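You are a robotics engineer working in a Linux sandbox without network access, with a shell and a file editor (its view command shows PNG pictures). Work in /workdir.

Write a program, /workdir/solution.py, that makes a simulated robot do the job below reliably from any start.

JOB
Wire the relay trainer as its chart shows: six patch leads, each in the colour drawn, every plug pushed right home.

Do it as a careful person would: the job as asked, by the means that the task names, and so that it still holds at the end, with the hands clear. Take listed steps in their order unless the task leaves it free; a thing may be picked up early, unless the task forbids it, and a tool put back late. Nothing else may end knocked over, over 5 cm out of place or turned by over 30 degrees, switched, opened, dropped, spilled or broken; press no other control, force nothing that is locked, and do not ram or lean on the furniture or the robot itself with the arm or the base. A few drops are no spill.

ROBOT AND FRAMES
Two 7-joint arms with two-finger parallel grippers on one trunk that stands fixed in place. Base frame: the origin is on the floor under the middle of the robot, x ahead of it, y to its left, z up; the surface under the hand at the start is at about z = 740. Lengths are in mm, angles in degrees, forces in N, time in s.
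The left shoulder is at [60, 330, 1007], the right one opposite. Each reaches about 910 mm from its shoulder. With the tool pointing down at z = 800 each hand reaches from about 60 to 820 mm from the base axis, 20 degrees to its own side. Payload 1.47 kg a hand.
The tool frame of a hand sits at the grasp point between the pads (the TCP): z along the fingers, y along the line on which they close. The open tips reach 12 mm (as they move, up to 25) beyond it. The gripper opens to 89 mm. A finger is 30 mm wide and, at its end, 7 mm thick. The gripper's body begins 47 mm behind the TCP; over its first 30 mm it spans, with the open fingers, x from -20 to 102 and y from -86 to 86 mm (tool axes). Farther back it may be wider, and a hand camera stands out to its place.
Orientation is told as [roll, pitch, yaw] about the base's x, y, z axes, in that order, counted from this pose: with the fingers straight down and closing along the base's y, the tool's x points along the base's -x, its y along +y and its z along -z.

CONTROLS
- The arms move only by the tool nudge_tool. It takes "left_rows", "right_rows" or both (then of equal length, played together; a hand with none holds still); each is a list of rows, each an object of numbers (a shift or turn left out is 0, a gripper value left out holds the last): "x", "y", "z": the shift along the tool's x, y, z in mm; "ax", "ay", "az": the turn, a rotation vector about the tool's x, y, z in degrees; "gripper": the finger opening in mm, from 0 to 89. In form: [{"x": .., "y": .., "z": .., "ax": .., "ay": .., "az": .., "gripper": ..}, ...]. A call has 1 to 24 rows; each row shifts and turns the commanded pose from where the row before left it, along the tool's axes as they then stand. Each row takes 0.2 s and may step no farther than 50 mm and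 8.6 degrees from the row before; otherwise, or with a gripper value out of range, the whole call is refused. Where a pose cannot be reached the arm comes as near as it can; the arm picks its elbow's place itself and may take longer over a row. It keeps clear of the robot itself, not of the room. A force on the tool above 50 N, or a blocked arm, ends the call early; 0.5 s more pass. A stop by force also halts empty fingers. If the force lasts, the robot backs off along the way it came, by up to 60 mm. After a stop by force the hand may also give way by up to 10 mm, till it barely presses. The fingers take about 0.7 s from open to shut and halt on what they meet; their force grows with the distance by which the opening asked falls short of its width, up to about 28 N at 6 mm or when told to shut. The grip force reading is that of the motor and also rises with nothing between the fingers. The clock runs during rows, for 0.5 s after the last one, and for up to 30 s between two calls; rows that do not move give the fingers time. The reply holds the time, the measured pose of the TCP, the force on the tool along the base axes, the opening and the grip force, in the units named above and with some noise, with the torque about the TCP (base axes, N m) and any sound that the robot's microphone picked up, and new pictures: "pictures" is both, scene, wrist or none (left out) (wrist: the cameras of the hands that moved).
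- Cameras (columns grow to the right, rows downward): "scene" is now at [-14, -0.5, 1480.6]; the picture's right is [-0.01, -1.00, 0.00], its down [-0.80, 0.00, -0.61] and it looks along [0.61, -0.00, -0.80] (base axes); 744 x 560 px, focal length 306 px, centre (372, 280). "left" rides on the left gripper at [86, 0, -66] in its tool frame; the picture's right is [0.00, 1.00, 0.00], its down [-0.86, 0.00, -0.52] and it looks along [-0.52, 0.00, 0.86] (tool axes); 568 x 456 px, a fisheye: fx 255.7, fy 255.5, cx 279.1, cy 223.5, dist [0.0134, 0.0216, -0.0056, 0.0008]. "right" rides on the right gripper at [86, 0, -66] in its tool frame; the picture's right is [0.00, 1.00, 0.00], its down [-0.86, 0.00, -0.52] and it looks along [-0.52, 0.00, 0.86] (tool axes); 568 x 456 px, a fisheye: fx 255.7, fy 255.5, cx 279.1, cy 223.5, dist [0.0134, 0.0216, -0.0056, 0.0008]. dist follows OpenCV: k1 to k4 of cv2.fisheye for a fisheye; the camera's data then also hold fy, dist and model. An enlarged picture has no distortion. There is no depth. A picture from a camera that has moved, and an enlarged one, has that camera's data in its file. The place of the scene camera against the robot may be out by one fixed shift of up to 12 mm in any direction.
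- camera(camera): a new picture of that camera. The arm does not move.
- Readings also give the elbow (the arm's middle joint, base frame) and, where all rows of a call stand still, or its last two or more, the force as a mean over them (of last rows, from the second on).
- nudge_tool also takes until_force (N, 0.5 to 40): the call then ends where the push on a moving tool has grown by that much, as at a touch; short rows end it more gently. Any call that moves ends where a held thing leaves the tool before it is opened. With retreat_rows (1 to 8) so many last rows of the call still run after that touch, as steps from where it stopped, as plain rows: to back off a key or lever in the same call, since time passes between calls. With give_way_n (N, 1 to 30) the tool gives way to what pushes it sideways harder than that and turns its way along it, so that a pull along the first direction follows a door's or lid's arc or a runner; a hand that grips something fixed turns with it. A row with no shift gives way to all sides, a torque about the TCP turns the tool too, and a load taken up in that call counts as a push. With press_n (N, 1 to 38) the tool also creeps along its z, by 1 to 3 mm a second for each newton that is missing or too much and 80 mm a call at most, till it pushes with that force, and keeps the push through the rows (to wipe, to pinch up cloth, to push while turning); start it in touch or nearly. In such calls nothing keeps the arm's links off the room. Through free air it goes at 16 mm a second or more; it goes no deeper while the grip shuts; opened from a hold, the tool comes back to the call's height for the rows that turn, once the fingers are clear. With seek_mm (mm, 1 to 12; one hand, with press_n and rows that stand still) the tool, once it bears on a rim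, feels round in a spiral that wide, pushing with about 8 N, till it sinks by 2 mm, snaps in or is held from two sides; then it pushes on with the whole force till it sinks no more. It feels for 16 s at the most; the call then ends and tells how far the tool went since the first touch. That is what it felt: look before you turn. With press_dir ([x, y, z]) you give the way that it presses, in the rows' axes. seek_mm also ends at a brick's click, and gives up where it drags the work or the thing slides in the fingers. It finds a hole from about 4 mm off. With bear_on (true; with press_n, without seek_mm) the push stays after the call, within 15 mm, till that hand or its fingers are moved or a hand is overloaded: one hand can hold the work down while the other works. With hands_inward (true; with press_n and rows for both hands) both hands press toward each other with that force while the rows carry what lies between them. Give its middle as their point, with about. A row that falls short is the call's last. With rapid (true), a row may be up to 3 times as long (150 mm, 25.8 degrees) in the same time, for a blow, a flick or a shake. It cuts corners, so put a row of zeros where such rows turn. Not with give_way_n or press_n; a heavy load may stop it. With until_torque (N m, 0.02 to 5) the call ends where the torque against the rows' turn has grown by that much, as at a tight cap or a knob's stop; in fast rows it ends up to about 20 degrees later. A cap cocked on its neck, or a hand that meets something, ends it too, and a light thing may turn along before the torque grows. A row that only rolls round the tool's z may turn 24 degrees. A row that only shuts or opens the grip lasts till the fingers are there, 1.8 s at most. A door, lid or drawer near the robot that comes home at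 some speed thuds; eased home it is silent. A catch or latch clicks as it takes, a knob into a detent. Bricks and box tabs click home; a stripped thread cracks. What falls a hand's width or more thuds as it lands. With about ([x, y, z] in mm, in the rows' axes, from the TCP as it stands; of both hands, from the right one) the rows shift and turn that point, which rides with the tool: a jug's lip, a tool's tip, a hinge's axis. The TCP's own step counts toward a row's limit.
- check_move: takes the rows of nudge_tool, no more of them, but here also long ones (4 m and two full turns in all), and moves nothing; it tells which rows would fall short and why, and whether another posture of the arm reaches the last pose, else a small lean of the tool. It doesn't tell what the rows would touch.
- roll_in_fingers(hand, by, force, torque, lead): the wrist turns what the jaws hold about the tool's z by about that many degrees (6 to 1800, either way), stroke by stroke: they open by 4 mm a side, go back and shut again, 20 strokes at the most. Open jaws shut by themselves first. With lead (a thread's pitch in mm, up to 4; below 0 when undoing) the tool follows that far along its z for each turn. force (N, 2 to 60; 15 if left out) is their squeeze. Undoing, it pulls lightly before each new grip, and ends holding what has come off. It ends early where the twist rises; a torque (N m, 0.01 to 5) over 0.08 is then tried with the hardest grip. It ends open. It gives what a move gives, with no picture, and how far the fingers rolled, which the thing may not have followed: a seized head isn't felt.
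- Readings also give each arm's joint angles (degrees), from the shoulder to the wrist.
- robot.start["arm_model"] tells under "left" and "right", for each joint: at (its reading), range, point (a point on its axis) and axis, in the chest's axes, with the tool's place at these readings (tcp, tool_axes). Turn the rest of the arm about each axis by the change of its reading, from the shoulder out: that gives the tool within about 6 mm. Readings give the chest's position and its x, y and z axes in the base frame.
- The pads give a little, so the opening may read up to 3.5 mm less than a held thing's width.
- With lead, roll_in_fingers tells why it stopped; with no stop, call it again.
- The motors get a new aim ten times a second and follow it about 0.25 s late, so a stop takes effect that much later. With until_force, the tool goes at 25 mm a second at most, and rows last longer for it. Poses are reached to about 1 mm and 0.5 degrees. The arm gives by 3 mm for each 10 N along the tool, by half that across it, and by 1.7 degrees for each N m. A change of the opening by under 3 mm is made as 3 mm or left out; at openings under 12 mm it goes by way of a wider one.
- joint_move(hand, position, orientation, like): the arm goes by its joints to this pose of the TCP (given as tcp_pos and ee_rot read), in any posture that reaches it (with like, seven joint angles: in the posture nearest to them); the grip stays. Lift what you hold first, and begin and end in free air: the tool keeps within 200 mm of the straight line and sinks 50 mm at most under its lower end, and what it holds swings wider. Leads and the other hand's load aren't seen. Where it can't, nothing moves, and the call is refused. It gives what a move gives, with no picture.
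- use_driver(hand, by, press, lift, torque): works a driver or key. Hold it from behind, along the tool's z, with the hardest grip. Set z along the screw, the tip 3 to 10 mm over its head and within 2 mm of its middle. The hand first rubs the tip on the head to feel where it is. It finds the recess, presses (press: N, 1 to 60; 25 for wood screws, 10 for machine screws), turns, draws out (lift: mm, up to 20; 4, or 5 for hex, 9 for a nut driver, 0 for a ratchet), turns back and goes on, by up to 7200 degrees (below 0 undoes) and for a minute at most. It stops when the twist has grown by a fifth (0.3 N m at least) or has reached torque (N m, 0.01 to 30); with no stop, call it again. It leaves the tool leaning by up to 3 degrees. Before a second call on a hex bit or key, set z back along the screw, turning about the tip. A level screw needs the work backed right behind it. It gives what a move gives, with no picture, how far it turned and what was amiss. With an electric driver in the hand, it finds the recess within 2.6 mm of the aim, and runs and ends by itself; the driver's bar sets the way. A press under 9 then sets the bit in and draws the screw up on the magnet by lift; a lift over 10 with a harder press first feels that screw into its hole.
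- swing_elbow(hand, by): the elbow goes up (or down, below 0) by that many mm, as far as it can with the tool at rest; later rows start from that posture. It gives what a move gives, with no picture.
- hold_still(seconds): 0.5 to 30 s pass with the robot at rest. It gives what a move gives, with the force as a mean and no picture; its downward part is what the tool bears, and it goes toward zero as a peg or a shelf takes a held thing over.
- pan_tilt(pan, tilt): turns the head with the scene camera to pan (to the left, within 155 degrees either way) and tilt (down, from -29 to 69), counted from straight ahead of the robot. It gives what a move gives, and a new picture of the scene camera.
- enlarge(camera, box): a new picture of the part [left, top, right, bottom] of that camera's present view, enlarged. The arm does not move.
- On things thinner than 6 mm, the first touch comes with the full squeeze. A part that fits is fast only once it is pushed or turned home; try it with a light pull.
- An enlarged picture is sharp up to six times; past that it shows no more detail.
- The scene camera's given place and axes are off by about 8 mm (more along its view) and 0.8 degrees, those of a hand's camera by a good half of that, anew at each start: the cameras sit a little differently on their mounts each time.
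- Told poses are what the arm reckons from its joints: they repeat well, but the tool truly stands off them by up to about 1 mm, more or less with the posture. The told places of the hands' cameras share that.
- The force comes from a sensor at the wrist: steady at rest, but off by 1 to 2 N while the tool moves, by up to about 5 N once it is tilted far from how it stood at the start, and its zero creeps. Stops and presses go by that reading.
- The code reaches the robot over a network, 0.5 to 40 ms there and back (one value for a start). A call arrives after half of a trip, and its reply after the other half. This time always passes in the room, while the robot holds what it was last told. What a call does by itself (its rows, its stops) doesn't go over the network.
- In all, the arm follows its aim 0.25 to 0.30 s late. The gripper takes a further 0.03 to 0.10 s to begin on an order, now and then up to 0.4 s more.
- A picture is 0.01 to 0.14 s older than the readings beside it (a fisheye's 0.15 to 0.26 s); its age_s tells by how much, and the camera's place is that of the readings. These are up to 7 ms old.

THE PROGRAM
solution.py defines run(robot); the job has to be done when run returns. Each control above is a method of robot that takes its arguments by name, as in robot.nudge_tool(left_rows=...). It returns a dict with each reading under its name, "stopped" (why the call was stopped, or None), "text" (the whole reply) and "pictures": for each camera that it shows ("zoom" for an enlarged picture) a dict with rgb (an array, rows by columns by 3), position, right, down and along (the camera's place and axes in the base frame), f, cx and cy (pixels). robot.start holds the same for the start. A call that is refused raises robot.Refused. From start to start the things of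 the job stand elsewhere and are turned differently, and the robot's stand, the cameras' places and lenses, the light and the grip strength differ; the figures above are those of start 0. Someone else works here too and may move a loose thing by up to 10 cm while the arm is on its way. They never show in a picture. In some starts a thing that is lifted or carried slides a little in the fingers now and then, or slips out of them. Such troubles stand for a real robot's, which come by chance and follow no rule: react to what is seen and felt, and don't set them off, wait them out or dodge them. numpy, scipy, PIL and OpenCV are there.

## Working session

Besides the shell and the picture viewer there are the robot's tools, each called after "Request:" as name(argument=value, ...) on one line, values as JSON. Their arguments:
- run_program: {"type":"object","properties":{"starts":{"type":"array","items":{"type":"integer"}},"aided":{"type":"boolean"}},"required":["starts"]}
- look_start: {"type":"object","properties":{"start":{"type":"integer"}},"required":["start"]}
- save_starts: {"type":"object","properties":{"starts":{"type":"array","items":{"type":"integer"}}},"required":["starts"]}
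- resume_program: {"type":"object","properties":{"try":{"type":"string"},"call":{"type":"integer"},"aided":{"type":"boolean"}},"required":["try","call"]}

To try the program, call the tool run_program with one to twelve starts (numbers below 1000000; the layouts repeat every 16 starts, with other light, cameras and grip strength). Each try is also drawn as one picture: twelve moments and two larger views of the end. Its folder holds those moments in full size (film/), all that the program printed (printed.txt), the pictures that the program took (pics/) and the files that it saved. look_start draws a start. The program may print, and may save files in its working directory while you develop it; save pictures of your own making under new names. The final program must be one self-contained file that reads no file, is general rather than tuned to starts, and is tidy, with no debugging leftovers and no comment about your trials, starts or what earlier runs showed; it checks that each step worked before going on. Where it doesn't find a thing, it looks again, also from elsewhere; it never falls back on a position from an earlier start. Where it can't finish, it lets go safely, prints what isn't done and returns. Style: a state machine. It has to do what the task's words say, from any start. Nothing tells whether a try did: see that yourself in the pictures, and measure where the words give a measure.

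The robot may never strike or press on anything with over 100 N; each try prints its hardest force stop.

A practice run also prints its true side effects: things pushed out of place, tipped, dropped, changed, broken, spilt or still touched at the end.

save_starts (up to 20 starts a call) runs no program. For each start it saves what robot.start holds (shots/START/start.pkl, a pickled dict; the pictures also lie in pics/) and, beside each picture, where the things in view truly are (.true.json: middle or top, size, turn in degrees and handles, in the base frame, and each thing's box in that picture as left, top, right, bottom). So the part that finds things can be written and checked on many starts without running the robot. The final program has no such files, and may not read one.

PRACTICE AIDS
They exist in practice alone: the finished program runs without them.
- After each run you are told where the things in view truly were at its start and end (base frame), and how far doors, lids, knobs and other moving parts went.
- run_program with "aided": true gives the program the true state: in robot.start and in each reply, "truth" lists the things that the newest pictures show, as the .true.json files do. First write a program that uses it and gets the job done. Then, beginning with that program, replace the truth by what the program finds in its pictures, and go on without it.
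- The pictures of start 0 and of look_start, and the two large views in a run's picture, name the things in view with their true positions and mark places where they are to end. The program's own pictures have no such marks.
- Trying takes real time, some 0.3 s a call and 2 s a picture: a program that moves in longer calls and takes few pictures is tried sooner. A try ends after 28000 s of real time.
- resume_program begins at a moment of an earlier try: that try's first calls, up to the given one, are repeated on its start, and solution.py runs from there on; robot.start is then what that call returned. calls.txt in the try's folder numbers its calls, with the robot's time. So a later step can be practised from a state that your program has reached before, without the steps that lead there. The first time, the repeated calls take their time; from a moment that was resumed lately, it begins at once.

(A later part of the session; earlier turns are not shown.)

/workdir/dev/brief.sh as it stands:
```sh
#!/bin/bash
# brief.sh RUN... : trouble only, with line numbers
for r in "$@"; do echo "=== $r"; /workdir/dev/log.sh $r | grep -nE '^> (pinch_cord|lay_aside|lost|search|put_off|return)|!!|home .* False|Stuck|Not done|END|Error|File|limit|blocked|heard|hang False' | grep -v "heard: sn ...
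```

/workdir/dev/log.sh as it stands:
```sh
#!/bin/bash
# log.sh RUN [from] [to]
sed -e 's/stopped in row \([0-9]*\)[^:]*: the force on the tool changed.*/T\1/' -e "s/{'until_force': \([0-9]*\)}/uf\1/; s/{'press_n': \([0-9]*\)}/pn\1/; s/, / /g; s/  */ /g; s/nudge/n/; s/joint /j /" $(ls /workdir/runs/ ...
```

Request:
run_program(starts=[48,49,50,39,52,54,55,42,44,47,56,59], aided=true)

```text
start 48: the program ran to its end; ended at 1091 s after 648 calls; force stops 0; side effects: none; picture: runs/023_start48/film.png
truly, at the start (base frame, mm): red patch lead middle [422.0, 284.0, 743.0]; red plug middle [436.0, 162.0, 746.0], turned 57.0 degrees; red plug middle [482.0, 176.0, 746.0], turned 52.0 degrees; red patch lead middle [643.0, -383.0, 743.0]; red plug middle [640.0, -260.0, 746.0], turned 134.0 degrees; red plug middle [688.0, -268.0, 746.0], turned 12.0 degrees; yellow patch lead middle [629.0, 383.0, 743.0]; yellow plug middle [599.0, 263.0, 746.0], turned 140.0 degrees; yellow plug middle [647.0, 261.0, 746.0], turned 96.0 degrees; yellow patch lead middle [791.0, -301.0, 743.0]; yellow plug middle [811.0, -180.0, 746.0], turned 144.0 degrees; yellow plug middle [856.0, -197.0, 746.0], turned 7.0 degrees; blue patch lead middle [754.0, 401.0, 743.0]; blue plug middle [722.0, 282.0, 746.0], turned 25.0 degrees; blue plug middle [770.0, 279.0, 746.0], turned 111.0 degrees; blue patch lead middle [471.0, -330.0, 743.0]
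truly, at the end (base frame, mm): red patch lead middle [693.0, 141.0, 844.0]; red plug middle [627.0, 71.0, 799.0], turned -143.0 degrees; red plug middle [624.0, 176.0, 799.0], turned -15.0 degrees; red patch lead middle [647.0, 66.0, 825.0]; red plug middle [625.0, 131.0, 799.0], turned 141.0 degrees; red plug middle [630.0, -30.0, 799.0], turned -142.0 degrees; yellow patch lead middle [584.0, -22.0, 826.0]; yellow plug middle [628.0, 14.0, 799.0], turned 38.0 degrees; yellow plug middle [565.0, 70.0, 799.0], turned -167.0 degrees; yellow patch lead middle [659.0, -55.0, 851.0]; yellow plug middle [632.0, -126.0, 799.0], turned 8.0 degrees; yellow plug middle [569.0, -75.0, 799.0], turned 43.0 degrees; blue patch lead middle [602.0, 115.0, 858.0]; blue plug middle [562.0, 174.0, 799.0], turned -174.0 degrees; blue plug middle [566.0, 13.0, 799.0], turned -79.0 degrees; blue patch lead middle [558.0, -22.0, 819.0]
home 12 setbacks 8 []

start 49: the program ran to its end; ended at 1050 s after 621 calls; force stops 0; side effects: none; picture: runs/023_start49/film.png
truly, at the start (base frame, mm): red patch lead middle [517.0, 288.0, 743.0]; red plug middle [528.0, 165.0, 746.0], turned 56.0 degrees; red plug middle [574.0, 179.0, 746.0], turned 51.0 degrees; red patch lead middle [640.0, -442.0, 743.0]; red plug middle [614.0, -321.0, 746.0], turned 146.0 degrees; red plug middle [662.0, -320.0, 746.0], turned 24.0 degrees; yellow patch lead middle [679.0, 283.0, 743.0]; yellow plug middle [622.0, 174.0, 746.0], turned 126.0 degrees; yellow plug middle [668.0, 160.0, 746.0], turned 82.0 degrees; yellow patch lead middle [788.0, -456.0, 743.0]; yellow plug middle [717.0, -356.0, 746.0], turned -171.0 degrees; yellow plug middle [761.0, -336.0, 746.0],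 turned 52.0 degrees; blue patch lead middle [800.0, 277.0, 743.0]; blue plug middle [726.0, 179.0, 746.0], turned 2.0 degrees; blue plug middle [769.0, 158.0, 746.0], turned 89.0 degrees; blue patch lead middle [469.0, -451.0, 743.0]
truly, at the end (base frame, mm): red patch lead middle [610.0, 67.0, 841.0]; red plug middle [576.0, 76.0, 799.0], turned 180.0 degrees; red plug middle [578.0, -29.0, 799.0], turned -65.0 degrees; red patch lead middle [584.0, -77.0, 819.0]; red plug middle [581.0, -130.0, 799.0], turned 0.0 degrees; red plug middle [577.0, 31.0, 799.0], turned -135.0 degrees; yellow patch lead middle [567.0, -121.0, 824.0]; yellow plug middle [580.0, -86.0, 799.0], turned 148.0 degrees; yellow plug middle [516.0, -31.0, 799.0], turned -156.0 degrees; yellow patch lead middle [598.0, -240.0, 817.0]; yellow plug middle [583.0, -226.0, 799.0], turned -15.0 degrees; yellow plug middle [520.0, -175.0, 799.0], turned -130.0 degrees; blue patch lead middle [525.0, 29.0, 818.0]; blue plug middle [514.0, 74.0, 799.0], turned -173.0 degrees; blue plug middle [518.0, -87.0, 799.0], turned -62.0 degrees; blue patch lead middle [512.0, -119.0, 822.0]
home 12 setbacks 7 []

start 50: the program ran to its end; ended at 1059 s after 615 calls; force stops 0; side effects: none; picture: runs/023_start50/film.png
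truly, at the start (base frame, mm): red patch lead middle [455.0, 220.0, 743.0]; red plug middle [450.0, 97.0, 746.0], turned 48.0 degrees; red plug middle [498.0, 105.0, 746.0], turned 44.0 degrees; red patch lead middle [635.0, -444.0, 743.0]; red plug middle [630.0, -321.0, 746.0], turned 139.0 degrees; red plug middle [678.0, -328.0, 746.0], turned 10.0 degrees; yellow patch lead middle [654.0, 303.0, 744.0]; yellow plug middle [612.0, 185.0, 746.0], turned 172.0 degrees; yellow plug middle [661.0, 181.0, 746.0], turned -4.0 degrees; yellow patch lead middle [708.0, -462.0, 743.0]; yellow plug middle [718.0, -339.0, 746.0], turned 143.0 degrees; yellow plug middle [764.0, -352.0, 746.0], turned 12.0 degrees; blue patch lead middle [723.0, 322.0, 744.0]; blue plug middle [707.0, 200.0, 746.0], turned 177.0 degrees; blue plug middle [756.0, 203.0, 746.0], turned 5.0 degrees; blue patch lead middle [502.0, -475.0, 743.0]
truly, at the end (base frame, mm): red patch lead middle [712.0, 13.0, 821.0]; red plug middle [647.0, -41.0, 799.0], turned -155.0 degrees; red plug middle [653.0, 64.0, 799.0], turned -13.0 degrees; red patch lead middle [716.0, -55.0, 842.0]; red plug middle [642.0, -142.0, 799.0], turned 8.0 degrees; red plug middle [650.0, 19.0, 799.0], turned 28.0 degrees; yellow patch lead middle [621.0, -131.0, 826.0]; yellow plug middle [644.0, -98.0, 799.0], turned 140.0 degrees; yellow plug middle [585.0, -37.0, 799.0], turned -166.0 degrees; yellow patch lead middle [655.0, -156.0, 849.0]; yellow plug middle [637.0, -237.0, 799.0], turned 3.0 degrees; yellow plug middle [578.0, -182.0, 799.0], turned 24.0 degrees; blue patch lead middle [584.0, 17.0, 816.0]; blue plug middle [582.0, -94.0, 799.0], turned 136.0 degrees; blue plug middle [591.0, 67.0, 799.0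], turned 46.0 degrees; blue patch lead middle [573.0, -120.0, 830.0]
home 12 setbacks 6 ['Stuck: the right arm cannot get out of the way.']

start 39: the program ran to its end; ended at 1004 s after 586 calls; force stops 0; side effects: none; picture: runs/023_start39/film.png
truly, at the start (base frame, mm): red patch lead middle [529.0, 407.0, 743.0]; red plug middle [503.0, 286.0, 746.0], turned 39.0 degrees; red plug middle [551.0, 286.0, 746.0], turned 34.0 degrees; red patch lead middle [675.0, -392.0, 743.0]; red plug middle [632.0, -275.0, 746.0], turned 22.0 degrees; red plug middle [672.0, -271.0, 746.0], turned 15.0 degrees; yellow patch lead middle [684.0, 398.0, 743.0]; yellow plug middle [643.0, 282.0, 746.0], turned 108.0 degrees; yellow plug middle [690.0, 275.0, 746.0], turned 152.0 degrees; yellow patch lead middle [757.0, -372.0, 743.0]; yellow plug middle [729.0, -254.0, 746.0], turned 178.0 degrees; yellow plug middle [776.0, -249.0, 746.0], turned 170.0 degrees; blue patch lead middle [767.0, 391.0, 743.0]; blue plug middle [785.0, 269.0, 746.0], turned 166.0 degrees; blue plug middle [830.0, 287.0, 746.0], turned 152.0 degrees; blue patch lead middle [528.0, -392.0, 743.0]
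truly, at the end (base frame, mm): red patch lead middle [602.0, 152.0, 838.0]; red plug middle [564.0, 156.0, 799.0], turned -168.0 degrees; red plug middle [585.0, 53.0, 799.0], turned -56.0 degrees; red patch lead middle [656.0, 46.0, 836.0]; red plug middle [606.0, -46.0, 799.0], turned -86.0 degrees; red plug middle [573.0, 112.0, 799.0], turned 0.0 degrees; yellow patch lead middle [590.0, -38.0, 826.0]; yellow plug middle [597.0, -3.0, 799.0], turned 162.0 degrees; yellow plug middle [525.0, 40.0, 799.0], turned -142.0 degrees; yellow patch lead middle [602.0, -90.0, 849.0]; yellow plug middle [626.0, -140.0, 799.0], turned 23.0 degrees; yellow plug middle [554.0, -102.0, 799.0], turned -16.0 degrees; blue patch lead middle [588.0, 73.0, 857.0]; blue plug middle [503.0, 143.0, 799.0], turned -168.0 degrees; blue plug middle [536.0, -15.0, 799.0], turned 179.0 degrees; blue patch lead middle [536.0, -49.0, 824.0]
home 12 setbacks 3 []

start 52: the program ran to its end; ended at 1157 s after 670 calls; force stops 0; side effects: none; picture: runs/023_start52/film.png
truly, at the start (base frame, mm): red patch lead middle [423.0, 270.0, 743.0]; red plug middle [479.0, 160.0, 746.0], turned 78.0 degrees; red plug middle [516.0, 190.0, 746.0], turned 73.0 degrees; red patch lead middle [650.0, -464.0, 743.0]; red plug middle [626.0, -343.0, 746.0], turned 144.0 degrees; red plug middle [674.0, -343.0, 746.0], turned 23.0 degrees; yellow patch lead middle [639.0, 285.0, 743.0]; yellow plug middle [644.0, 158.0, 746.0], turned -178.0 degrees; yellow plug middle [687.0, 176.0, 746.0], turned -176.0 degrees; yellow patch lead middle [744.0, -459.0, 743.0]; yellow plug middle [716.0, -339.0, 746.0], turned 167.0 degrees; yellow plug middle [764.0, -337.0, 746.0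], turned 30.0 degrees; blue patch lead middle [706.0, 309.0, 743.0]; blue plug middle [733.0, 190.0, 746.0], turned 27.0 degrees; blue plug middle [776.0, 207.0, 746.0], turned 69.0 degrees; blue patch lead middle [479.0, -445.0, 743.0]
truly, at the end (base frame, mm): red patch lead middle [604.0, 43.0, 819.0]; red plug middle [609.0, 55.0, 799.0], turned -148.0 degrees; red plug middle [627.0, -48.0, 799.0], turned -32.0 degrees; red patch lead middle [613.0, -23.0, 819.0]; red plug middle [617.0, 11.0, 799.0], turned 30.0 degrees; red plug middle [644.0, -148.0, 799.0], turned -33.0 degrees; yellow patch lead middle [662.0, -61.0, 830.0]; yellow plug middle [637.0, -104.0, 799.0], turned -82.0 degrees; yellow plug middle [566.0, -59.0, 799.0], turned -94.0 degrees; yellow patch lead middle [667.0, -172.0, 832.0]; yellow plug middle [661.0, -242.0, 799.0], turned 20.0 degrees; yellow plug middle [591.0, -202.0, 799.0], turned -51.0 degrees; blue patch lead middle [570.0, 0.0, 818.0]; blue plug middle [548.0, 45.0, 799.0], turned -167.0 degrees; blue plug middle [576.0, -115.0, 799.0], turned -64.0 degrees; blue patch lead middle [617.0, -111.0, 855.0]
home 11 setbacks 4 ['Not done: the blue lead from -2 to X2.']

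start 54: the program ran to its end; ended at 969 s after 568 calls; force stops 0; side effects: none; picture: runs/023_start54/film.png
truly, at the start (base frame, mm): red patch lead middle [517.0, 256.0, 743.0]; red plug middle [517.0, 132.0, 746.0], turned 50.0 degrees; red plug middle [564.0, 141.0, 746.0], turned 46.0 degrees; red patch lead middle [638.0, -542.0, 743.0]; red plug middle [642.0, -419.0, 746.0], turned 131.0 degrees; red plug middle [689.0, -430.0, 746.0], turned 10.0 degrees; yellow patch lead middle [617.0, 275.0, 743.0]; yellow plug middle [606.0, 150.0, 746.0], turned 164.0 degrees; yellow plug middle [654.0, 157.0, 746.0], turned 21.0 degrees; yellow patch lead middle [761.0, -524.0, 743.0]; yellow plug middle [731.0, -405.0, 746.0], turned 168.0 degrees; yellow plug middle [778.0, -402.0, 746.0], turned 31.0 degrees; blue patch lead middle [705.0, 235.0, 743.0]; blue plug middle [737.0, 115.0, 746.0], turned 31.0 degrees; blue plug middle [778.0, 139.0, 746.0], turned 99.0 degrees; blue patch lead middle [518.0, -490.0, 743.0]
truly, at the end (base frame, mm): red patch lead middle [733.0, -55.0, 839.0]; red plug middle [663.0, 12.0, 799.0], turned 153.0 degrees; red plug middle [660.0, -92.0, 799.0], turned -178.0 degrees; red patch lead middle [730.0, -106.0, 845.0]; red plug middle [658.0, -193.0, 799.0], turned 12.0 degrees; red plug middle [662.0, -33.0, 799.0], turned 22.0 degrees; yellow patch lead middle [645.0, -181.0, 825.0]; yellow plug middle [659.0, -149.0, 799.0], turned 147.0 degrees; yellow plug middle [598.0, -91.0, 799.0], turned -157.0 degrees; yellow patch lead middle [640.0, -226.0, 850.0]; yellow plug middle [656.0, -289.0, 799.0], turned 9.0 degrees; yellow plug middle [595.0, -236.0, 799.0], turned 5.0 degrees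; blue patch lead middle [646.0, -63.0, 856.0]; blue plug middle [601.0, 14.0, 799.0], turned -67.0 degrees; blue plug middle [597.0, -148.0, 799.0], turned -80.0 degrees; blue patch lead middle [593.0, -131.0, 834.0]
home 12 setbacks 3 []

start 55: the program ran to its end; ended at 948 s after 562 calls; force stops 1, the hardest at 50 N; side effects: none; picture: runs/023_start55/film.png
truly, at the start (base frame, mm): red patch lead middle [529.0, 407.0, 743.0]; red plug middle [503.0, 286.0, 746.0], turned 39.0 degrees; red plug middle [551.0, 286.0, 746.0], turned 34.0 degrees; red patch lead middle [675.0, -392.0, 743.0]; red plug middle [632.0, -275.0, 746.0], turned 22.0 degrees; red plug middle [672.0, -271.0, 746.0], turned 15.0 degrees; yellow patch lead middle [684.0, 398.0, 743.0]; yellow plug middle [643.0, 282.0, 746.0], turned 108.0 degrees; yellow plug middle [690.0, 275.0, 746.0], turned 152.0 degrees; yellow patch lead middle [757.0, -372.0, 743.0]; yellow plug middle [729.0, -254.0, 746.0], turned 178.0 degrees; yellow plug middle [776.0, -249.0, 746.0], turned 170.0 degrees; blue patch lead middle [767.0, 391.0, 743.0]; blue plug middle [785.0, 269.0, 746.0], turned 166.0 degrees; blue plug middle [830.0, 287.0, 746.0], turned 152.0 degrees; blue patch lead middle [528.0, -392.0, 743.0]
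truly, at the end (base frame, mm): red patch lead middle [590.0, 140.0, 816.0]; red plug middle [563.0, 156.0, 799.0], turned -170.0 degrees; red plug middle [585.0, 53.0, 799.0], turned -130.0 degrees; red patch lead middle [656.0, 55.0, 836.0]; red plug middle [606.0, -46.0, 799.0], turned 27.0 degrees; red plug middle [573.0, 112.0, 799.0], turned 27.0 degrees; yellow patch lead middle [592.0, -37.0, 825.0]; yellow plug middle [597.0, -3.0, 799.0], turned 157.0 degrees; yellow plug middle [524.0, 40.0, 799.0], turned -143.0 degrees; yellow patch lead middle [605.0, -88.0, 853.0]; yellow plug middle [626.0, -140.0, 799.0], turned 23.0 degrees; yellow plug middle [554.0, -102.0, 799.0], turned 1.0 degrees; blue patch lead middle [587.0, 73.0, 860.0]; blue plug middle [503.0, 143.0, 799.0], turned -169.0 degrees; blue plug middle [536.0, -15.0, 799.0], turned 169.0 degrees; blue patch lead middle [533.0, -51.0, 820.0]
home 12 setbacks 2 []

start 42: the program ran to its end; ended at 1008 s after 580 calls; force stops 0; side effects: none; picture: runs/023_start42/film.png
truly, at the start (base frame, mm): red patch lead middle [428.0, 263.0, 743.0]; red plug middle [413.0, 141.0, 746.0], turned 44.0 degrees; red plug middle [461.0, 144.0, 746.0], turned 39.0 degrees; red patch lead middle [652.0, -411.0, 743.0]; red plug middle [627.0, -290.0, 746.0], turned 145.0 degrees; red plug middle [675.0, -290.0, 746.0], turned 23.0 degrees; yellow patch lead middle [705.0, 318.0, 743.0]; yellow plug middle [631.0, 219.0, 746.0], turned 118.0 degrees; yellow plug middle [675.0, 199.0, 746.0], turned 74.0 degrees; yellow patch lead middle [787.0, -397.0, 743.0]; yellow plug middle [727.0, -290.0, 746.0], turned -177.0 degrees; yellow plug middle [773.0, -275.0, 746.0],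 turned 45.0 degrees; blue patch lead middle [804.0, 311.0, 743.0]; blue plug middle [766.0, 194.0, 746.0], turned 21.0 degrees; blue plug middle [814.0, 188.0, 746.0], turned 108.0 degrees; blue patch lead middle [472.0, -402.0, 743.0]
truly, at the end (base frame, mm): red patch lead middle [683.0, 61.0, 844.0]; red plug middle [612.0, -5.0, 799.0], turned -147.0 degrees; red plug middle [620.0, 100.0, 799.0], turned -22.0 degrees; red patch lead middle [680.0, -32.0, 843.0]; red plug middle [604.0, -105.0, 799.0], turned 9.0 degrees; red plug middle [616.0, 55.0, 799.0], turned -5.0 degrees; yellow patch lead middle [595.0, -93.0, 827.0]; yellow plug middle [607.0, -62.0, 799.0], turned 142.0 degrees; yellow plug middle [550.0, 0.0, 799.0], turned -160.0 degrees; yellow patch lead middle [581.0, -113.0, 842.0]; yellow plug middle [596.0, -201.0, 799.0], turned 9.0 degrees; yellow plug middle [538.0, -144.0, 799.0], turned 27.0 degrees; blue patch lead middle [564.0, 66.0, 824.0]; blue plug middle [558.0, 105.0, 799.0], turned -64.0 degrees; blue plug middle [545.0, -57.0, 799.0], turned -68.0 degrees; blue patch lead middle [534.0, -90.0, 821.0]
home 12 setbacks 4 []

start 44: the program ran to its end; ended at 982 s after 568 calls; force stops 0; side effects: none; picture: runs/023_start44/film.png
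truly, at the start (base frame, mm): red patch lead middle [526.0, 399.0, 743.0]; red plug middle [538.0, 276.0, 746.0], turned 57.0 degrees; red plug middle [584.0, 290.0, 746.0], turned 52.0 degrees; red patch lead middle [628.0, -378.0, 743.0]; red plug middle [632.0, -255.0, 746.0], turned 131.0 degrees; red plug middle [679.0, -266.0, 746.0], turned 9.0 degrees; yellow patch lead middle [653.0, 388.0, 743.0]; yellow plug middle [645.0, 264.0, 746.0], turned 150.0 degrees; yellow plug middle [693.0, 271.0, 746.0], turned 106.0 degrees; yellow patch lead middle [743.0, -383.0, 743.0]; yellow plug middle [727.0, -261.0, 746.0], turned 162.0 degrees; yellow plug middle [774.0, -264.0, 746.0], turned 24.0 degrees; blue patch lead middle [814.0, 357.0, 743.0]; blue plug middle [767.0, 243.0, 746.0], turned 17.0 degrees; blue plug middle [814.0, 233.0, 746.0], turned 104.0 degrees; blue patch lead middle [512.0, -380.0, 743.0]
truly, at the end (base frame, mm): red patch lead middle [619.0, 158.0, 842.0]; red plug middle [585.0, 165.0, 799.0], turned -172.0 degrees; red plug middle [589.0, 60.0, 799.0], turned -95.0 degrees; red patch lead middle [659.0, 46.0, 847.0]; red plug middle [593.0, -41.0, 799.0], turned 24.0 degrees; red plug middle [587.0, 120.0, 799.0], turned -14.0 degrees; yellow patch lead middle [585.0, -29.0, 825.0]; yellow plug middle [591.0, 3.0, 799.0], turned 159.0 degrees; yellow plug middle [527.0, 58.0, 799.0], turned -151.0 degrees; yellow patch lead middle [619.0, -66.0, 859.0]; yellow plug middle [597.0, -137.0, 799.0], turned -169.0 degrees; yellow plug middle [533.0, -87.0, 799.0], turned 54.0 degrees; blue patch lead middle [535.0, 116.0, 818.0]; blue plug middle [523.0, 163.0, 799.0], turned -168.0 degrees; blue plug middle [529.0, 1.0, 799.0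], turned -49.0 degrees; blue patch lead middle [522.0, -34.0, 830.0]
home 12 setbacks 2 []

start 47: the program ran to its end; ended at 999 s after 577 calls; force stops 0; side effects: none; picture: runs/023_start47/film.png
truly, at the start (base frame, mm): red patch lead middle [501.0, 362.0, 743.0]; red plug middle [521.0, 240.0, 746.0], turned 60.0 degrees; red plug middle [566.0, 257.0, 746.0], turned 55.0 degrees; red patch lead middle [637.0, -415.0, 743.0]; red plug middle [626.0, -292.0, 746.0], turned 138.0 degrees; red plug middle [674.0, -297.0, 746.0], turned 17.0 degrees; yellow patch lead middle [683.0, 358.0, 743.0]; yellow plug middle [643.0, 241.0, 746.0], turned 135.0 degrees; yellow plug middle [691.0, 234.0, 746.0], turned 91.0 degrees; yellow patch lead middle [737.0, -406.0, 743.0]; yellow plug middle [716.0, -285.0, 746.0], turned 164.0 degrees; yellow plug middle [764.0, -286.0, 746.0], turned 27.0 degrees; blue patch lead middle [777.0, 333.0, 743.0]; blue plug middle [759.0, 211.0, 746.0], turned 31.0 degrees; blue plug middle [807.0, 213.0, 746.0], turned 118.0 degrees; blue patch lead middle [545.0, -445.0, 743.0]
truly, at the end (base frame, mm): red patch lead middle [621.0, 78.0, 818.0]; red plug middle [600.0, 98.0, 799.0], turned 173.0 degrees; red plug middle [593.0, -6.0, 799.0], turned -67.0 degrees; red patch lead middle [660.0, -33.0, 833.0]; red plug middle [586.0, -107.0, 799.0], turned 22.0 degrees; red plug middle [597.0, 54.0, 799.0], turned -71.0 degrees; yellow patch lead middle [571.0, -96.0, 826.0]; yellow plug middle [589.0, -63.0, 799.0], turned 147.0 degrees; yellow plug middle [531.0, -2.0, 799.0], turned -158.0 degrees; yellow patch lead middle [586.0, -213.0, 809.0]; yellow plug middle [579.0, -203.0, 799.0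], turned -5.0 degrees; yellow plug middle [521.0, -147.0, 799.0], turned -172.0 degrees; blue patch lead middle [542.0, 58.0, 816.0]; blue plug middle [538.0, 103.0, 799.0], turned 177.0 degrees; blue plug middle [527.0, -59.0, 799.0], turned -121.0 degrees; blue patch lead middle [515.0, -91.0, 819.0]
home 12 setbacks 4 []

start 56: the program ran to its end; ended at 1026 s after 605 calls; force stops 0; side effects: none; picture: runs/023_start56/film.png
truly, at the start (base frame, mm): red patch lead middle [595.0, 397.0, 743.0]; red plug middle [516.0, 301.0, 746.0], turned -20.0 degrees; red plug middle [560.0, 279.0, 747.0], turned -171.0 degrees; red patch lead middle [672.0, -375.0, 743.0]; red plug middle [626.0, -260.0, 746.0], turned 159.0 degrees; red plug middle [673.0, -251.0, 746.0], turned 29.0 degrees; yellow patch lead middle [630.0, 387.0, 743.0]; yellow plug middle [603.0, 271.0, 746.0], turned 6.0 degrees; yellow plug middle [654.0, 262.0, 746.0], turned 2.0 degrees; yellow patch lead middle [751.0, -401.0, 743.0]; yellow plug middle [740.0, -278.0, 746.0], turned 153.0 degrees; yellow plug middle [787.0, -283.0, 746.0], turned 21.0 degrees; blue patch lead middle [744.0, 407.0, 743.0]; blue plug middle [726.0, 285.0, 746.0], turned 31.0 degrees; blue plug middle [774.0, 287.0, 746.0], turned 118.0 degrees; blue patch lead middle [545.0, -354.0, 743.0]
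truly, at the end (base frame, mm): red patch lead middle [619.0, 153.0, 821.0]; red plug middle [599.0, 164.0, 799.0], turned -177.0 degrees; red plug middle [598.0, 59.0, 799.0], turned -28.0 degrees; red patch lead middle [664.0, 34.0, 831.0]; red plug middle [596.0, -42.0, 799.0], turned -99.0 degrees; red plug middle [599.0, 119.0, 799.0], turned 5.0 degrees; yellow patch lead middle [604.0, -16.0, 823.0]; yellow plug middle [596.0, 3.0, 799.0], turned -1.0 degrees; yellow plug middle [536.0, 61.0, 799.0], turned -153.0 degrees; yellow patch lead middle [605.0, -147.0, 812.0]; yellow plug middle [594.0, -137.0, 799.0], turned -4.0 degrees; yellow plug middle [533.0, -84.0, 799.0], turned -160.0 degrees; blue patch lead middle [554.0, 125.0, 830.0]; blue plug middle [538.0, 166.0, 799.0], turned -172.0 degrees; blue plug middle [535.0, 4.0, 799.0], turned -98.0 degrees; blue patch lead middle [526.0, -27.0, 824.0]
home 12 setbacks 4 []

start 59: the program ran to its end; ended at 990 s after 576 calls; force stops 0; side effects: none; picture: runs/023_start59/film.png
truly, at the start (base frame, mm): red patch lead middle [621.0, 227.0, 743.0]; red plug middle [560.0, 120.0, 746.0], turned 21.0 degrees; red plug middle [606.0, 105.0, 746.0], turned 17.0 degrees; red patch lead middle [721.0, -507.0, 743.0]; red plug middle [697.0, -385.0, 746.0], turned 144.0 degrees; red plug middle [745.0, -386.0, 746.0], turned 22.0 degrees; yellow patch lead middle [725.0, 232.0, 744.0]; yellow plug middle [666.0, 122.0, 746.0], turned 156.0 degrees; yellow plug middle [708.0, 112.0, 746.0], turned 162.0 degrees; yellow patch lead middle [823.0, -500.0, 743.0]; yellow plug middle [802.0, -378.0, 746.0], turned 164.0 degrees; yellow plug middle [850.0, -379.0, 746.0], turned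 26.0 degrees; blue patch lead middle [786.0, 220.0, 743.0]; blue plug middle [753.0, 101.0, 746.0], turned -2.0 degrees; blue plug middle [802.0, 97.0, 746.0], turned 92.0 degrees; blue patch lead middle [551.0, -498.0, 743.0]
truly, at the end (base frame, mm): red patch lead middle [698.0, -51.0, 835.0]; red plug middle [634.0, 6.0, 799.0], turned 179.0 degrees; red plug middle [641.0, -99.0, 799.0], turned -77.0 degrees; red patch lead middle [694.0, -113.0, 867.0]; red plug middle [637.0, -39.0, 799.0], turned 17.0 degrees; red plug middle [648.0, -200.0, 799.0], turned -44.0 degrees; yellow patch lead middle [603.0, -193.0, 824.0]; yellow plug middle [645.0, -156.0, 799.0], turned 137.0 degrees; yellow plug middle [579.0, -103.0, 799.0], turned -163.0 degrees; yellow patch lead middle [682.0, -226.0, 834.0]; yellow plug middle [655.0, -295.0, 799.0], turned 7.0 degrees; yellow plug middle [589.0, -248.0, 799.0], turned 27.0 degrees; blue patch lead middle [577.0, -45.0, 816.0]; blue plug middle [572.0, 1.0, 799.0], turned -170.0 degrees; blue plug middle [583.0, -160.0, 799.0], turned -22.0 degrees; blue patch lead middle [576.0, -147.0, 825.0]
home 12 setbacks 2 []
```

```bash
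cd /workdir/dev; W=110 ./brief.sh $(cd ../runs; ls -d 023_start*) | grep -v "pn38 stopped"
```

```text
=== 023_start39
140: !! DROP in hoist red 11 mate None [ 592.7 -288.6 1185. ]
141: #141 n r t235 [592.6 -288.6 1185.1] F[0.7 -0.1 0.2] w29.6 ['heard: thud'] 
145:> lost_plug 
148: !! setback 0 a red plug keeps slipping away
564: !! DROP in hoist blue X2 mate None [ 428.4 -270.2 1185.3]
565: #480 n r t829 [428.7 -270.2 1185.0] F[0.2 0.0 1.0] w29.6 ['heard: thud'] 
569:> lost_plug 
572: !! setback 0 a blue plug keeps slipping away
590:> lay_aside ('blue' 'X2' 'mid[ 470.1 -312.1 748.7] az122 el-12')
596: !! setback 1 a blue plug cannot be taken well
710:END calls 586 sim 1004.2 real 1743
=== 023_start42
148: !! setback 0 the plug or the trainer does not keep its place
445: !! DROP in carry blue -1 mate None [443.8 193. 967.5]
446: #383 n l t667 [444.1 193.0 967.9] F[0.1 -0.1 -0.8] w29.7 ['heard: thud'] 
449:> lost_plug 
452: !! setback 0 a blue plug keeps slipping away
480: !! setback 1 the plug or the trainer does not keep its place
532: !! DROP in pinch_plug blue A2 mate -1 [449.4 295.3 838.4]
537: !! setback 0 a blue plug cannot be picked up
701:END calls 580 sim 1007.8 real 1782
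=== 023_start44
334: !! DROP in hoist yellow X1 mate None [ 689. -289.3 1112.6]
335: #297 n r t511 [689.0 -289.4 1112.8] F[0.1 0.0 0.2] w29.6 ['heard: thud'] 
340:> lost_plug 
343: !! setback 0 a yellow plug keeps slipping away
515: !! DROP in pinch_plug blue A2 mate -1 [408. 330.5 838.4]
520: !! setback 0 a blue plug cannot be picked up
684:END calls 568 sim 981.5 real 1788
=== 023_start47
290: !! DROP in carry yellow S4 mate A1 [480. -40.9 860. ]
293:> lost_plug 
296: !! setback 0 a yellow plug keeps slipping away
510: !! DROP in carry blue A2 mate -1 [459.9 129.5 874.7]
511: #436 n l t753 [461.0 129.5 874.3] F[1.5 -0.1 -0.7] w29.4 ['heard: thud'] 
515:> lost_plug 
518: !! setback 0 a blue plug keeps slipping away
524: !! setback 1 a blue plug does not lie still
537: !! setback 2 a blue plug cannot be picked up
701:END calls 577 sim 999.3 real 1842
=== 023_start48
138: !! DROP in hoist red 11 mate None [ 589.6 -273.9 1184.9]
139: #140 n r t228 [589.6 -273.8 1184.9] F[0.7 0.0 0.0] w29.6 ['heard: thud'] 
143:> lost_plug 
146: !! setback 0 a red plug keeps slipping away
160: !! setback 1 a red plug cannot be picked up
177: !! setback 2 a red plug cannot be picked up
194: !! setback 3 a red plug cannot be picked up
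204:> pinch_cord ('red' '11' 'mid[ 644.9 -319.2 746.2] az133 el0')
209: !! setback 4 a red plug cannot be got at
218:> lay_aside ('red' '11' 'mid[ 644.9 -319.2 746.2] az133 el0')
225: !! setback 5 a red plug cannot be taken well
347: !! DROP in hoist yellow A1 mate None [ 387.7 -32.8 1075.1]
348: #309 n l t508 [387.9 -32.7 1075.0] F[0.0 0.0 -1.1] w29.6 ['heard: thud'] 
354:> lost_plug 
357: !! setback 0 a yellow plug keeps slipping away
360: !! setback 1 a yellow plug is not to be found
362:> search_plug 
773:END calls 648 sim 1090.5 real 1863
=== 023_start49
287: !! DROP in pinch_plug yellow S4 mate A1 [ 383.6 -158. 842. ]
292: !! setback 0 a yellow plug cannot be picked up
507: !! DROP in carry blue A2 mate -1 [440.1 93.9 875.1]
508: #435 n l t738 [440.1 94.0 875.0] F[-0.3 0.2 0.1] w29.4 ['heard: thud'] 
512:> lost_plug 
515: !! setback 0 a blue plug keeps slipping away
524: !! setback 1 a blue plug does not lie still
538: !! setback 2 a blue plug cannot be picked up
547: !! setback 3 a blue plug does not lie still
558: !! setback 4 a blue plug cannot be picked up
576:> lay_aside ('blue' 'A2' 'mid[447.4 86.5 758.7] az-172 el-40')
583: !! setback 5 a blue plug cannot be taken well
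750:END calls 621 sim 1049.7 real 1867
=== 023_start50
418:Stuck: the right arm cannot get out of the way.
419:> put_off 
427: !! setback 0 a blue plug does not lie still
445: !! DROP in hoist blue -1 mate None [ 633.2 233.9 1185.1]
446: #384 n l t659 [633.3 233.8 1185.1] F[0.4 -0.5 -0.2] w29.6 ['heard: thud'] 
450:> lost_plug 
453: !! setback 1 a blue plug keeps slipping away
469:> lay_aside ('blue' '-1' 'mid[712.5 253.4 746.1] az103 el0')
475: !! setback 2 a blue plug cannot be taken well
647: !! DROP in carry blue -2 mate X2 [541.9 -24.2 884.7]
650:> lost_plug 
653: !! setback 0 a blue plug keeps slipping away
660:> pinch_cord ('blue' '-2' 'mid[603.5 -19. 791.1] az147 el0')
665: !! setback 1 a blue plug cannot be got at
674:> lay_aside ('blue' '-2' 'mid[603.5 -19. 791.1] az147 el0')
680: !! setback 2 a blue plug cannot be taken well
742:END calls 615 sim 1058.9 real 1939
=== 023_start52
138: !! DROP in pinch_plug red +2 mate None [ 624.8 -354.3 839. ]
143: !! setback 0 a red plug cannot be picked up
276: !! DROP in carry yellow A1 mate None [ 485.9 -100.6 967.1]
277: #249 n l t418 [485.8 -100.7 968.1] F[1.1 -0.1 -1.9] w29.5 ['heard: thud'] 
281:> lost_plug 
284: !! setback 0 a yellow plug keeps slipping away
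289: !! setback 1 a yellow plug is not to be found
291:> search_plug 
310:> lay_aside ('yellow' 'A1' 'mid[ 460.5 -117. 750.7] az56 el8')
316: !! setback 2 a yellow plug cannot be taken well
738:> return_to_plug 
775:> return_to_plug 
795: home -2 False bias [ 0.6 -0.4 0. ]
813:Not done: the blue lead from -2 to X2.
814:END calls 670 sim 1156.8 real 2146
=== 023_start54
425: !! DROP in hoist blue -1 mate None [ 615.1 149.3 1185.8]
426: #367 n l t629 [615.1 149.3 1185.6] F[0.7 0.1 0.3] w29.6 ['heard: thud'] 
430:> lost_plug 
433: !! setback 0 a blue plug keeps slipping away
611: !! DROP in carry blue X2 mate -2 [ 546.6 -241.5 872.9]
614:> lost_plug 
617: !! setback 0 a blue plug keeps slipping away
630: !! setback 1 a blue plug cannot be picked up
690:END calls 568 sim 969.0 real 1758
=== 023_start55
98: !! DROP in carry red S3 mate +1 [523.4 82.2 860.1]
101:> lost_plug 
104: !! setback 0 a red plug keeps slipping away
411: !! DROP in pinch_plug yellow 14 mate X1 [384.5 -24.1 838.3]
416: !! setback 0 a yellow plug cannot be picked up
676:END calls 562 sim 947.9 real 1719
=== 023_start56
142: !! DROP in hoist red 11 mate None [ 326.3 12.7 1183.7]
143: #141 n r t233 [327.2 12.5 1183.7] F[0.0 0.3 -0.1] w29.5 ['heard: thud'] 
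147:> lost_plug 
150: !! setback 0 a red plug keeps slipping away
250: !! setback 0 a yellow plug does not lie still
269: !! DROP in hoist yellow A1 mate None [ 373.8 303.4 1184.4]
270: #239 n l t407 [373.8 303.4 1184.4] F[0.0 -0.1 0.2] w29.5 ['heard: thud'] 
274:> lost_plug 
277: !! setback 1 a yellow plug keeps slipping away
293:> lay_aside ('yellow' 'A1' 'mid[436.4 270. 746.1] az155 el-8')
299: !! setback 2 a yellow plug cannot be taken well
732:END calls 605 sim 1025.6 real 1912
=== 023_start59
37: !! DROP in pinch_plug red +1 mate None [562.4 128.7 839.4]
42: !! setback 0 a red plug cannot be picked up
523: !! DROP in carry blue A2 mate -1 [ 528.5 -127.1 861.4]
526:> lost_plug 
529: !! setback 0 a blue plug keeps slipping away
692:END calls 576 sim 989.5 real 1851
```

```bash
cd /workdir/dev; W=170 ./log.sh 023_start52 690 814 | grep -v "standing [ry]"; echo; W=190 ./log.sh 023_start50 396 430; grep "passed its limit" ../runs/023_start55/log.txt | cut -c1-200
```

```text
> carry 
 #591 j r t1018 [472.5 -80.1 929.1] F[0.2 -0.1 -0.1] w12.8 [30 -10 0 149 -5 7 35] 1 
 #592 j r t1020 [500.5 -68.8 943.9] F[0.1 0.2 0.0] w12.8 [25 -2 4 154 -3 -23 21] 5 
 #593 j r t1021 [529.9 -57.5 909.5] F[0.2 0.1 0.1] w12.8 [37 24 -2 149 11 -63 0] 0 
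> aim 
 measure_held_plug mid[-5.1 -0.2 22. ] az180 el19 share 0.85
 held [-33. -0.2 31.8] [-0.944 0.002 0.331] now mid[546.9 -49.5 897. ] az-162 el-89 target [557.3 0.8 785.4]
 truth [576.0 -115.0 799.0] 0 est-truth [-29.1 65.5 98. ]
> start_plug 
 #598 n r t1028 [526.0 -13.5 834.2] F[0.1 0.1 0.3] w12.8 d-6.9 
 #599 n r t1030 [526.2 -13.7 825.1] F[0.4 0.1 0.7] w12.8 d2.0 uf3 T7
 #600 n r t1031 [540.0 -7.9 834.3] F[0.0 0.4 0.6] w12.8 d-8.7 
 #601 n r t1037 [540.8 -24.0 827.8] F[-0.3 0.3 0.2] w12.8 d-2.4 uf4 
 #602 n r t1040 [540.5 -6.3 826.9] F[0.1 0.1 0.4] w12.8 d-1.3 uf4 
 #603 n r t1040 [541.0 -7.7 829.6] F[-0.1 0.3 0.3] w12.8 d-4.0 
 #604 n r t1042 [540.8 -7.7 824.2] F[-0.1 0.2 0.7] w12.8 d1.3 uf3 T6
 #605 n r t1044 [538.9 -7.6 819.6] F[-1.6 0.5 7.0] w12.8 d5.9 pn9 
 #606 n r t1046 [538.4 -7.8 813.2] F[-1.5 0.2 14.3] w12.8 d12.2 pn15 
> seat_plug 
 #607 n r t1048 [538.3 -7.8 813.2] F[0.0 0.1 0.8] w23.6 
 #608 n r t1049 [546.2 -4.6 839.0] F[0.4 -0.1 0.3] w23.6 
 #609 n r t1050 [547.5 -2.6 847.0] F[0.0 -0.4 0.5] w23.6 
 #610 n r t1051 [547.6 -2.4 847.1] F[0.3 0.1 0.3] w5.5 
 #611 n r t1052 [548.6 -2.2 847.1] F[-0.9 -0.8 11.9] w5.5 pn12 
 #612 n r t1054 [550.5 -1.5 845.7] F[0.3 -0.3 21.8] w5.5 pn22 
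 #613 n r t1056 [549.9 -1.7 838.4] F[-2.2 -1.6 28.4] w6.0 pn30 
 #614 n r t1058 [549.5 -1.8 836.6] F[-0.8 -0.8 38.1] w6.0 pn38 ['heard: snap'] 
 #615 n r t1059 [548.6 -2.6 837.6] F[2.1 1.1 16.5] w6.0 pn16 
 #616 n r t1061 [548.4 -2.6 837.8] F[2.5 1.7 2.4] w6.0 pn2 
 #617 n r t1063 [548.4 -3.6 836.9] F[0.2 0.3 0.5] w24.0 
 #618 n r t1066 [469.1 -39.5 910.5] F[0.0 0.1 0.6] w24.0 
 home -2 True bias [ 0.6 -0.4 0. ]
> choose 
> inspect 
 #619 j r t1068 [424.3 -320.0 954.9] F[0.4 -0.3 0.1] w24.0 [-1 -43 5 172 11 14 -19] 1 
 #620 j r t1071 [380.1 -599.0 999.8] F[0.1 -0.2 -0.1] w24.0 [-39 -11 -1 124 0 67 -40] 1 
 standing blue [548.3 45.6 769.4] [-1.08 1.0]
 standing blue [ 576. -114.1 769.4] [-1.09 1.0]
 standing blue [ 600. -251.9 769.4] [-1.35 1.0]
 standing blue [556. 1.3 769.4] [2.11 1.0]
> return_to_plug 
 #623 j r t1074 [423.9 -314.9 959.5] F[0.2 -0.2 0.2] w24.0 [0 -43 3 170 15 18 -21] 0 
 #624 j r t1077 [467.6 -30.7 918.8] F[0.4 -0.2 0.2] w24.0 [52 20 1 152 35 -64 -5] 0 
 #627 n r t1084 [547.5 -2.0 848.0] F[0.4 -0.3 0.3] w24.0 uf8 
> seat_plug 
 #628 n r t1085 [547.2 -1.9 848.4] F[0.3 -0.1 0.3] w24.0 
 #629 n r t1086 [547.3 -2.5 843.6] F[0.3 0.2 0.3] w24.0 
 #630 n r t1086 [547.1 -2.0 842.9] F[0.1 0.1 0.6] w24.0 
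 #631 n r t1088 [547.1 -1.7 843.0] F[0.2 0.5 0.5] w6.0 
 #632 n r t1090 [547.1 -1.9 842.7] F[0.2 -0.2 11.2] w6.0 pn12 
 #633 n r t1091 [547.0 -2.4 841.7] F[-1.3 -1.0 22.0] w6.0 pn22 
 #634 n r t1093 [546.7 -2.6 838.7] F[-1.1 -0.5 29.7] w6.0 pn30 
 #635 n r t1095 [546.2 -2.4 836.8] F[-0.6 -0.5 36.4] w6.0 pn38 
 #636 n r t1097 [546.4 -2.4 836.9] F[2.9 2.1 24.3] w6.0 pn24 
 #637 n r t1099 [545.8 -2.4 836.5] F[-0.7 -0.2 30.0] w6.0 pn30 
 #638 n r t1101 [545.0 -2.9 835.5] F[0.1 0.4 36.6] w6.0 pn38 
 #639 n r t1103 [544.7 -2.7 835.5] F[2.1 1.4 15.4] w6.0 pn16 
 #640 n r t1104 [544.3 -2.8 837.3] F[0.8 0.6 2.9] w6.0 pn2 
 #641 n r t1106 [543.3 -3.1 835.5] F[0.4 0.2 0.3] w24.0 
 #642 n r t1108 [459.4 -32.9 899.7] F[0.1 0.4 0.2] w24.0 
 home -2 True bias [ 0.6 -0.4 0. ]
> choose 
> inspect 
 #643 j r t1111 [419.4 -316.8 949.7] F[0.0 -0.1 0.1] w24.0 [-2 -44 9 174 20 10 -19] 0 
 #644 j r t1114 [380.2 -599.1 999.7] F[0.1 -0.2 0.1] w24.0 [-38 -11 -2 123 0 68 -40] 2 
 standing blue [548.3 45.6 769.4] [-1.09 1.0]
 standing blue [ 576. -114.1 769.4] [-1.08 1.0]
 standing blue [ 600. -251.9 769.4] [-1.4 1.0]
 standing blue [556. 1.3 769.4] [2.88 1.0]
> return_to_plug 
 #647 j r t1117 [424.1 -314.1 959.0] F[0.1 -0.3 0.1] w24.0 [0 -43 4 169 15 19 -21] 0 
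 #648 j r t1120 [467.4 -31.0 919.1] F[0.0 0.0 0.3] w24.0 [51 21 2 152 35 -65 -5] 1 
 #651 n r t1127 [546.8 -2.1 848.5] F[-0.1 0.0 0.4] w24.0 uf8 
> seat_plug 
 #652 n r t1128 [546.5 -2.0 848.6] F[0.1 0.0 0.2] w24.0 
 #653 n r t1129 [547.4 -2.4 843.2] F[0.2 -0.1 0.4] w24.0 
 #654 n r t1130 [546.3 -1.9 843.3] F[0.0 0.1 0.4] w24.0 
 #655 n r t1131 [546.4 -2.1 843.3] F[0.1 -0.2 0.4] w6.0 
 #656 n r t1133 [546.2 -2.3 843.1] F[0.6 -0.5 11.8] w6.0 pn12 
 #657 n r t1134 [546.1 -2.3 842.8] F[0.2 0.1 21.0] w6.0 pn22 
 #658 n r t1136 [545.9 -2.6 838.2] F[-1.8 -0.7 30.1] w6.0 pn30 
 #659 n r t1138 [545.1 -2.9 837.0] F[-1.5 -0.4 37.2] w6.0 pn38 
 #660 n r t1140 [545.4 -2.9 837.2] F[2.4 1.0 24.7] w6.0 pn24 
 #661 n r t1142 [544.7 -2.9 836.7] F[0.7 0.3 30.1] w6.0 pn30 
 #662 n r t1144 [543.6 -3.1 835.4] F[-0.7 0.0 37.4] w6.0 pn38 
 #663 n r t1146 [543.1 -3.2 835.3] F[0.9 1.0 15.9] w6.0 pn16 
 #664 n r t1147 [543.0 -3.6 837.2] F[0.5 1.1 3.2] w6.0 pn2 
 #665 n r t1149 [542.2 -4.9 836.0] F[0.1 0.2 0.3] w24.0 
 #666 n r t1151 [458.2 -34.5 897.7] F[0.3 0.2 0.2] w24.0 
 home -2 False bias [ 0.6 -0.4 0. ]
> choose 
> inspect 
 #667 j r t1154 [419.6 -317.8 948.7] F[0.1 0.1 0.0] w24.0 [-2 -44 10 175 20 9 -19] 2 
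 #668 j r t1157 [380.9 -599.0 1000.2] F[0.2 -0.3 -0.3] w24.0 [-39 -11 -1 123 0 68 -40] 1 
 standing blue [548.3 45.6 769.4] [-1.09 1.0]
 standing blue [ 576. -114.1 769.4] [-1.09 1.0]
 standing blue [ 600. -252. 769.4] [-1.37 1.0]
 standing blue [556. 1.3 769.4] [2.48 1.0]
> finish 
Not done: the blue lead from -2 to X2.
END calls 670 sim 1156.8 real 2146

 #347 n r t589 [543.0 -180.6 827.3] F[1.1 -0.1 0.5] w12.9 d0.9 uf3 T7
 #348 n r t590 [558.8 -181.2 831.6] F[1.3 -0.2 -0.6] w12.9 d-3.8 
 #349 n r t591 [558.6 -181.1 826.1] F[1.0 -0.4 -0.6] w12.9 d1.9 uf3 T5
 #350 n r t593 [557.6 -181.3 821.7] F[-0.4 -0.1 6.7] w12.9 d6.3 pn9 
 #351 n r t595 [557.1 -181.3 815.2] F[-1.2 -0.1 13.7] w12.9 d12.6 pn15 
> seat_plug 
 #352 n r t597 [557.1 -181.4 815.2] F[1.5 -0.3 0.0] w23.7 
 #353 n r t598 [567.5 -182.0 838.8] F[1.0 0.0 -0.7] w23.7 
 #354 n r t599 [567.6 -182.0 846.4] F[1.3 0.0 -0.6] w23.7 
 #355 n r t600 [567.6 -181.9 846.4] F[1.4 0.1 -0.8] w5.5 
 #356 n r t602 [569.3 -182.2 846.0] F[1.1 -0.2 12.7] w5.5 pn12 
 #357 n r t604 [568.4 -181.8 840.6] F[-0.9 -0.1 19.1] w5.5 pn22 ['heard: snap'] 
 #358 n r t605 [567.9 -182.0 836.1] F[-1.4 -0.4 28.7] w5.9 pn30 
 #359 n r t607 [567.1 -182.2 835.2] F[-1.1 0.4 37.4] w5.9 pn38 
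 #360 n r t609 [566.9 -182.2 835.2] F[3.0 0.1 16.3] w5.9 pn16 
 #361 n r t611 [566.8 -182.1 835.2] F[4.2 -0.2 2.4] w5.9 pn2 
 #362 n r t612 [566.5 -181.8 833.6] F[1.6 -0.1 -0.2] w24.1 
 #363 n r t615 [478.4 -178.1 905.6] F[1.4 -0.3 -0.2] w24.1 
 home 14 True bias [ 0.1 -0.8 0. ]
> choose 
> reach_plug ('blue' '-1' 'mid[708. 200.4 746.1] az-84 el-0')
 #364 n r t620 [478.5 -177.6 965.7] F[1.3 0.1 -0.5] w24.1 uf10 
Stuck: the right arm cannot get out of the way.
> put_off 
> choose 
> reach_plug ('blue' '-1' 'mid[756. 203.7 746.1] az-87 el-0')
 #365 n r t625 [478.3 -177.0 1025.9] F[1.6 -0.2 -0.3] w24.1 uf10 
 #366 j r t628 [453.6 -283.1 1189.3] F[0.6 0.1 -0.9] w24.1 [-9 -52 9 146 37 36 -18] 1 
 #367 j r t630 [428.8 -388.7 1012.6] F[0.3 0.0 -0.4] w24.1 [3 -50 -18 167 8 21 -26] 0 
 #368 j r t631 [380.4 -599.8 999.8] F[-0.3 0.3 -0.2] w24.1 [-39 -11 -1 123 0 68 -40] 0 
 #369 j l t634 [755.5 214.7 852.6] F[0.5 0.3 -0.4] w24.1 [2 54 2 57 19 68 90] 1 
 !! setback 0 a blue plug does not lie still
 Style(lean=20 roll=0 skew=0 flip=False) depth 6.5 over 0
 truth [756.0 200.0 747.0] 90 est-truth [ 0.5 -1.2 -0.9]
> reach_plug ('blue' '-1' 'mid[756.5 198.8 746.1] az-59 el-0')
   #213 nudge r t353 [557.4, 100.4, 811.4] F[-1.1, 1.0, -0.9] w12.8 d11.8 {'press_n': 9}    stopped in row 7 (right hand): the force on the tool passed its limit at 50 N (the readings are from after t
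```

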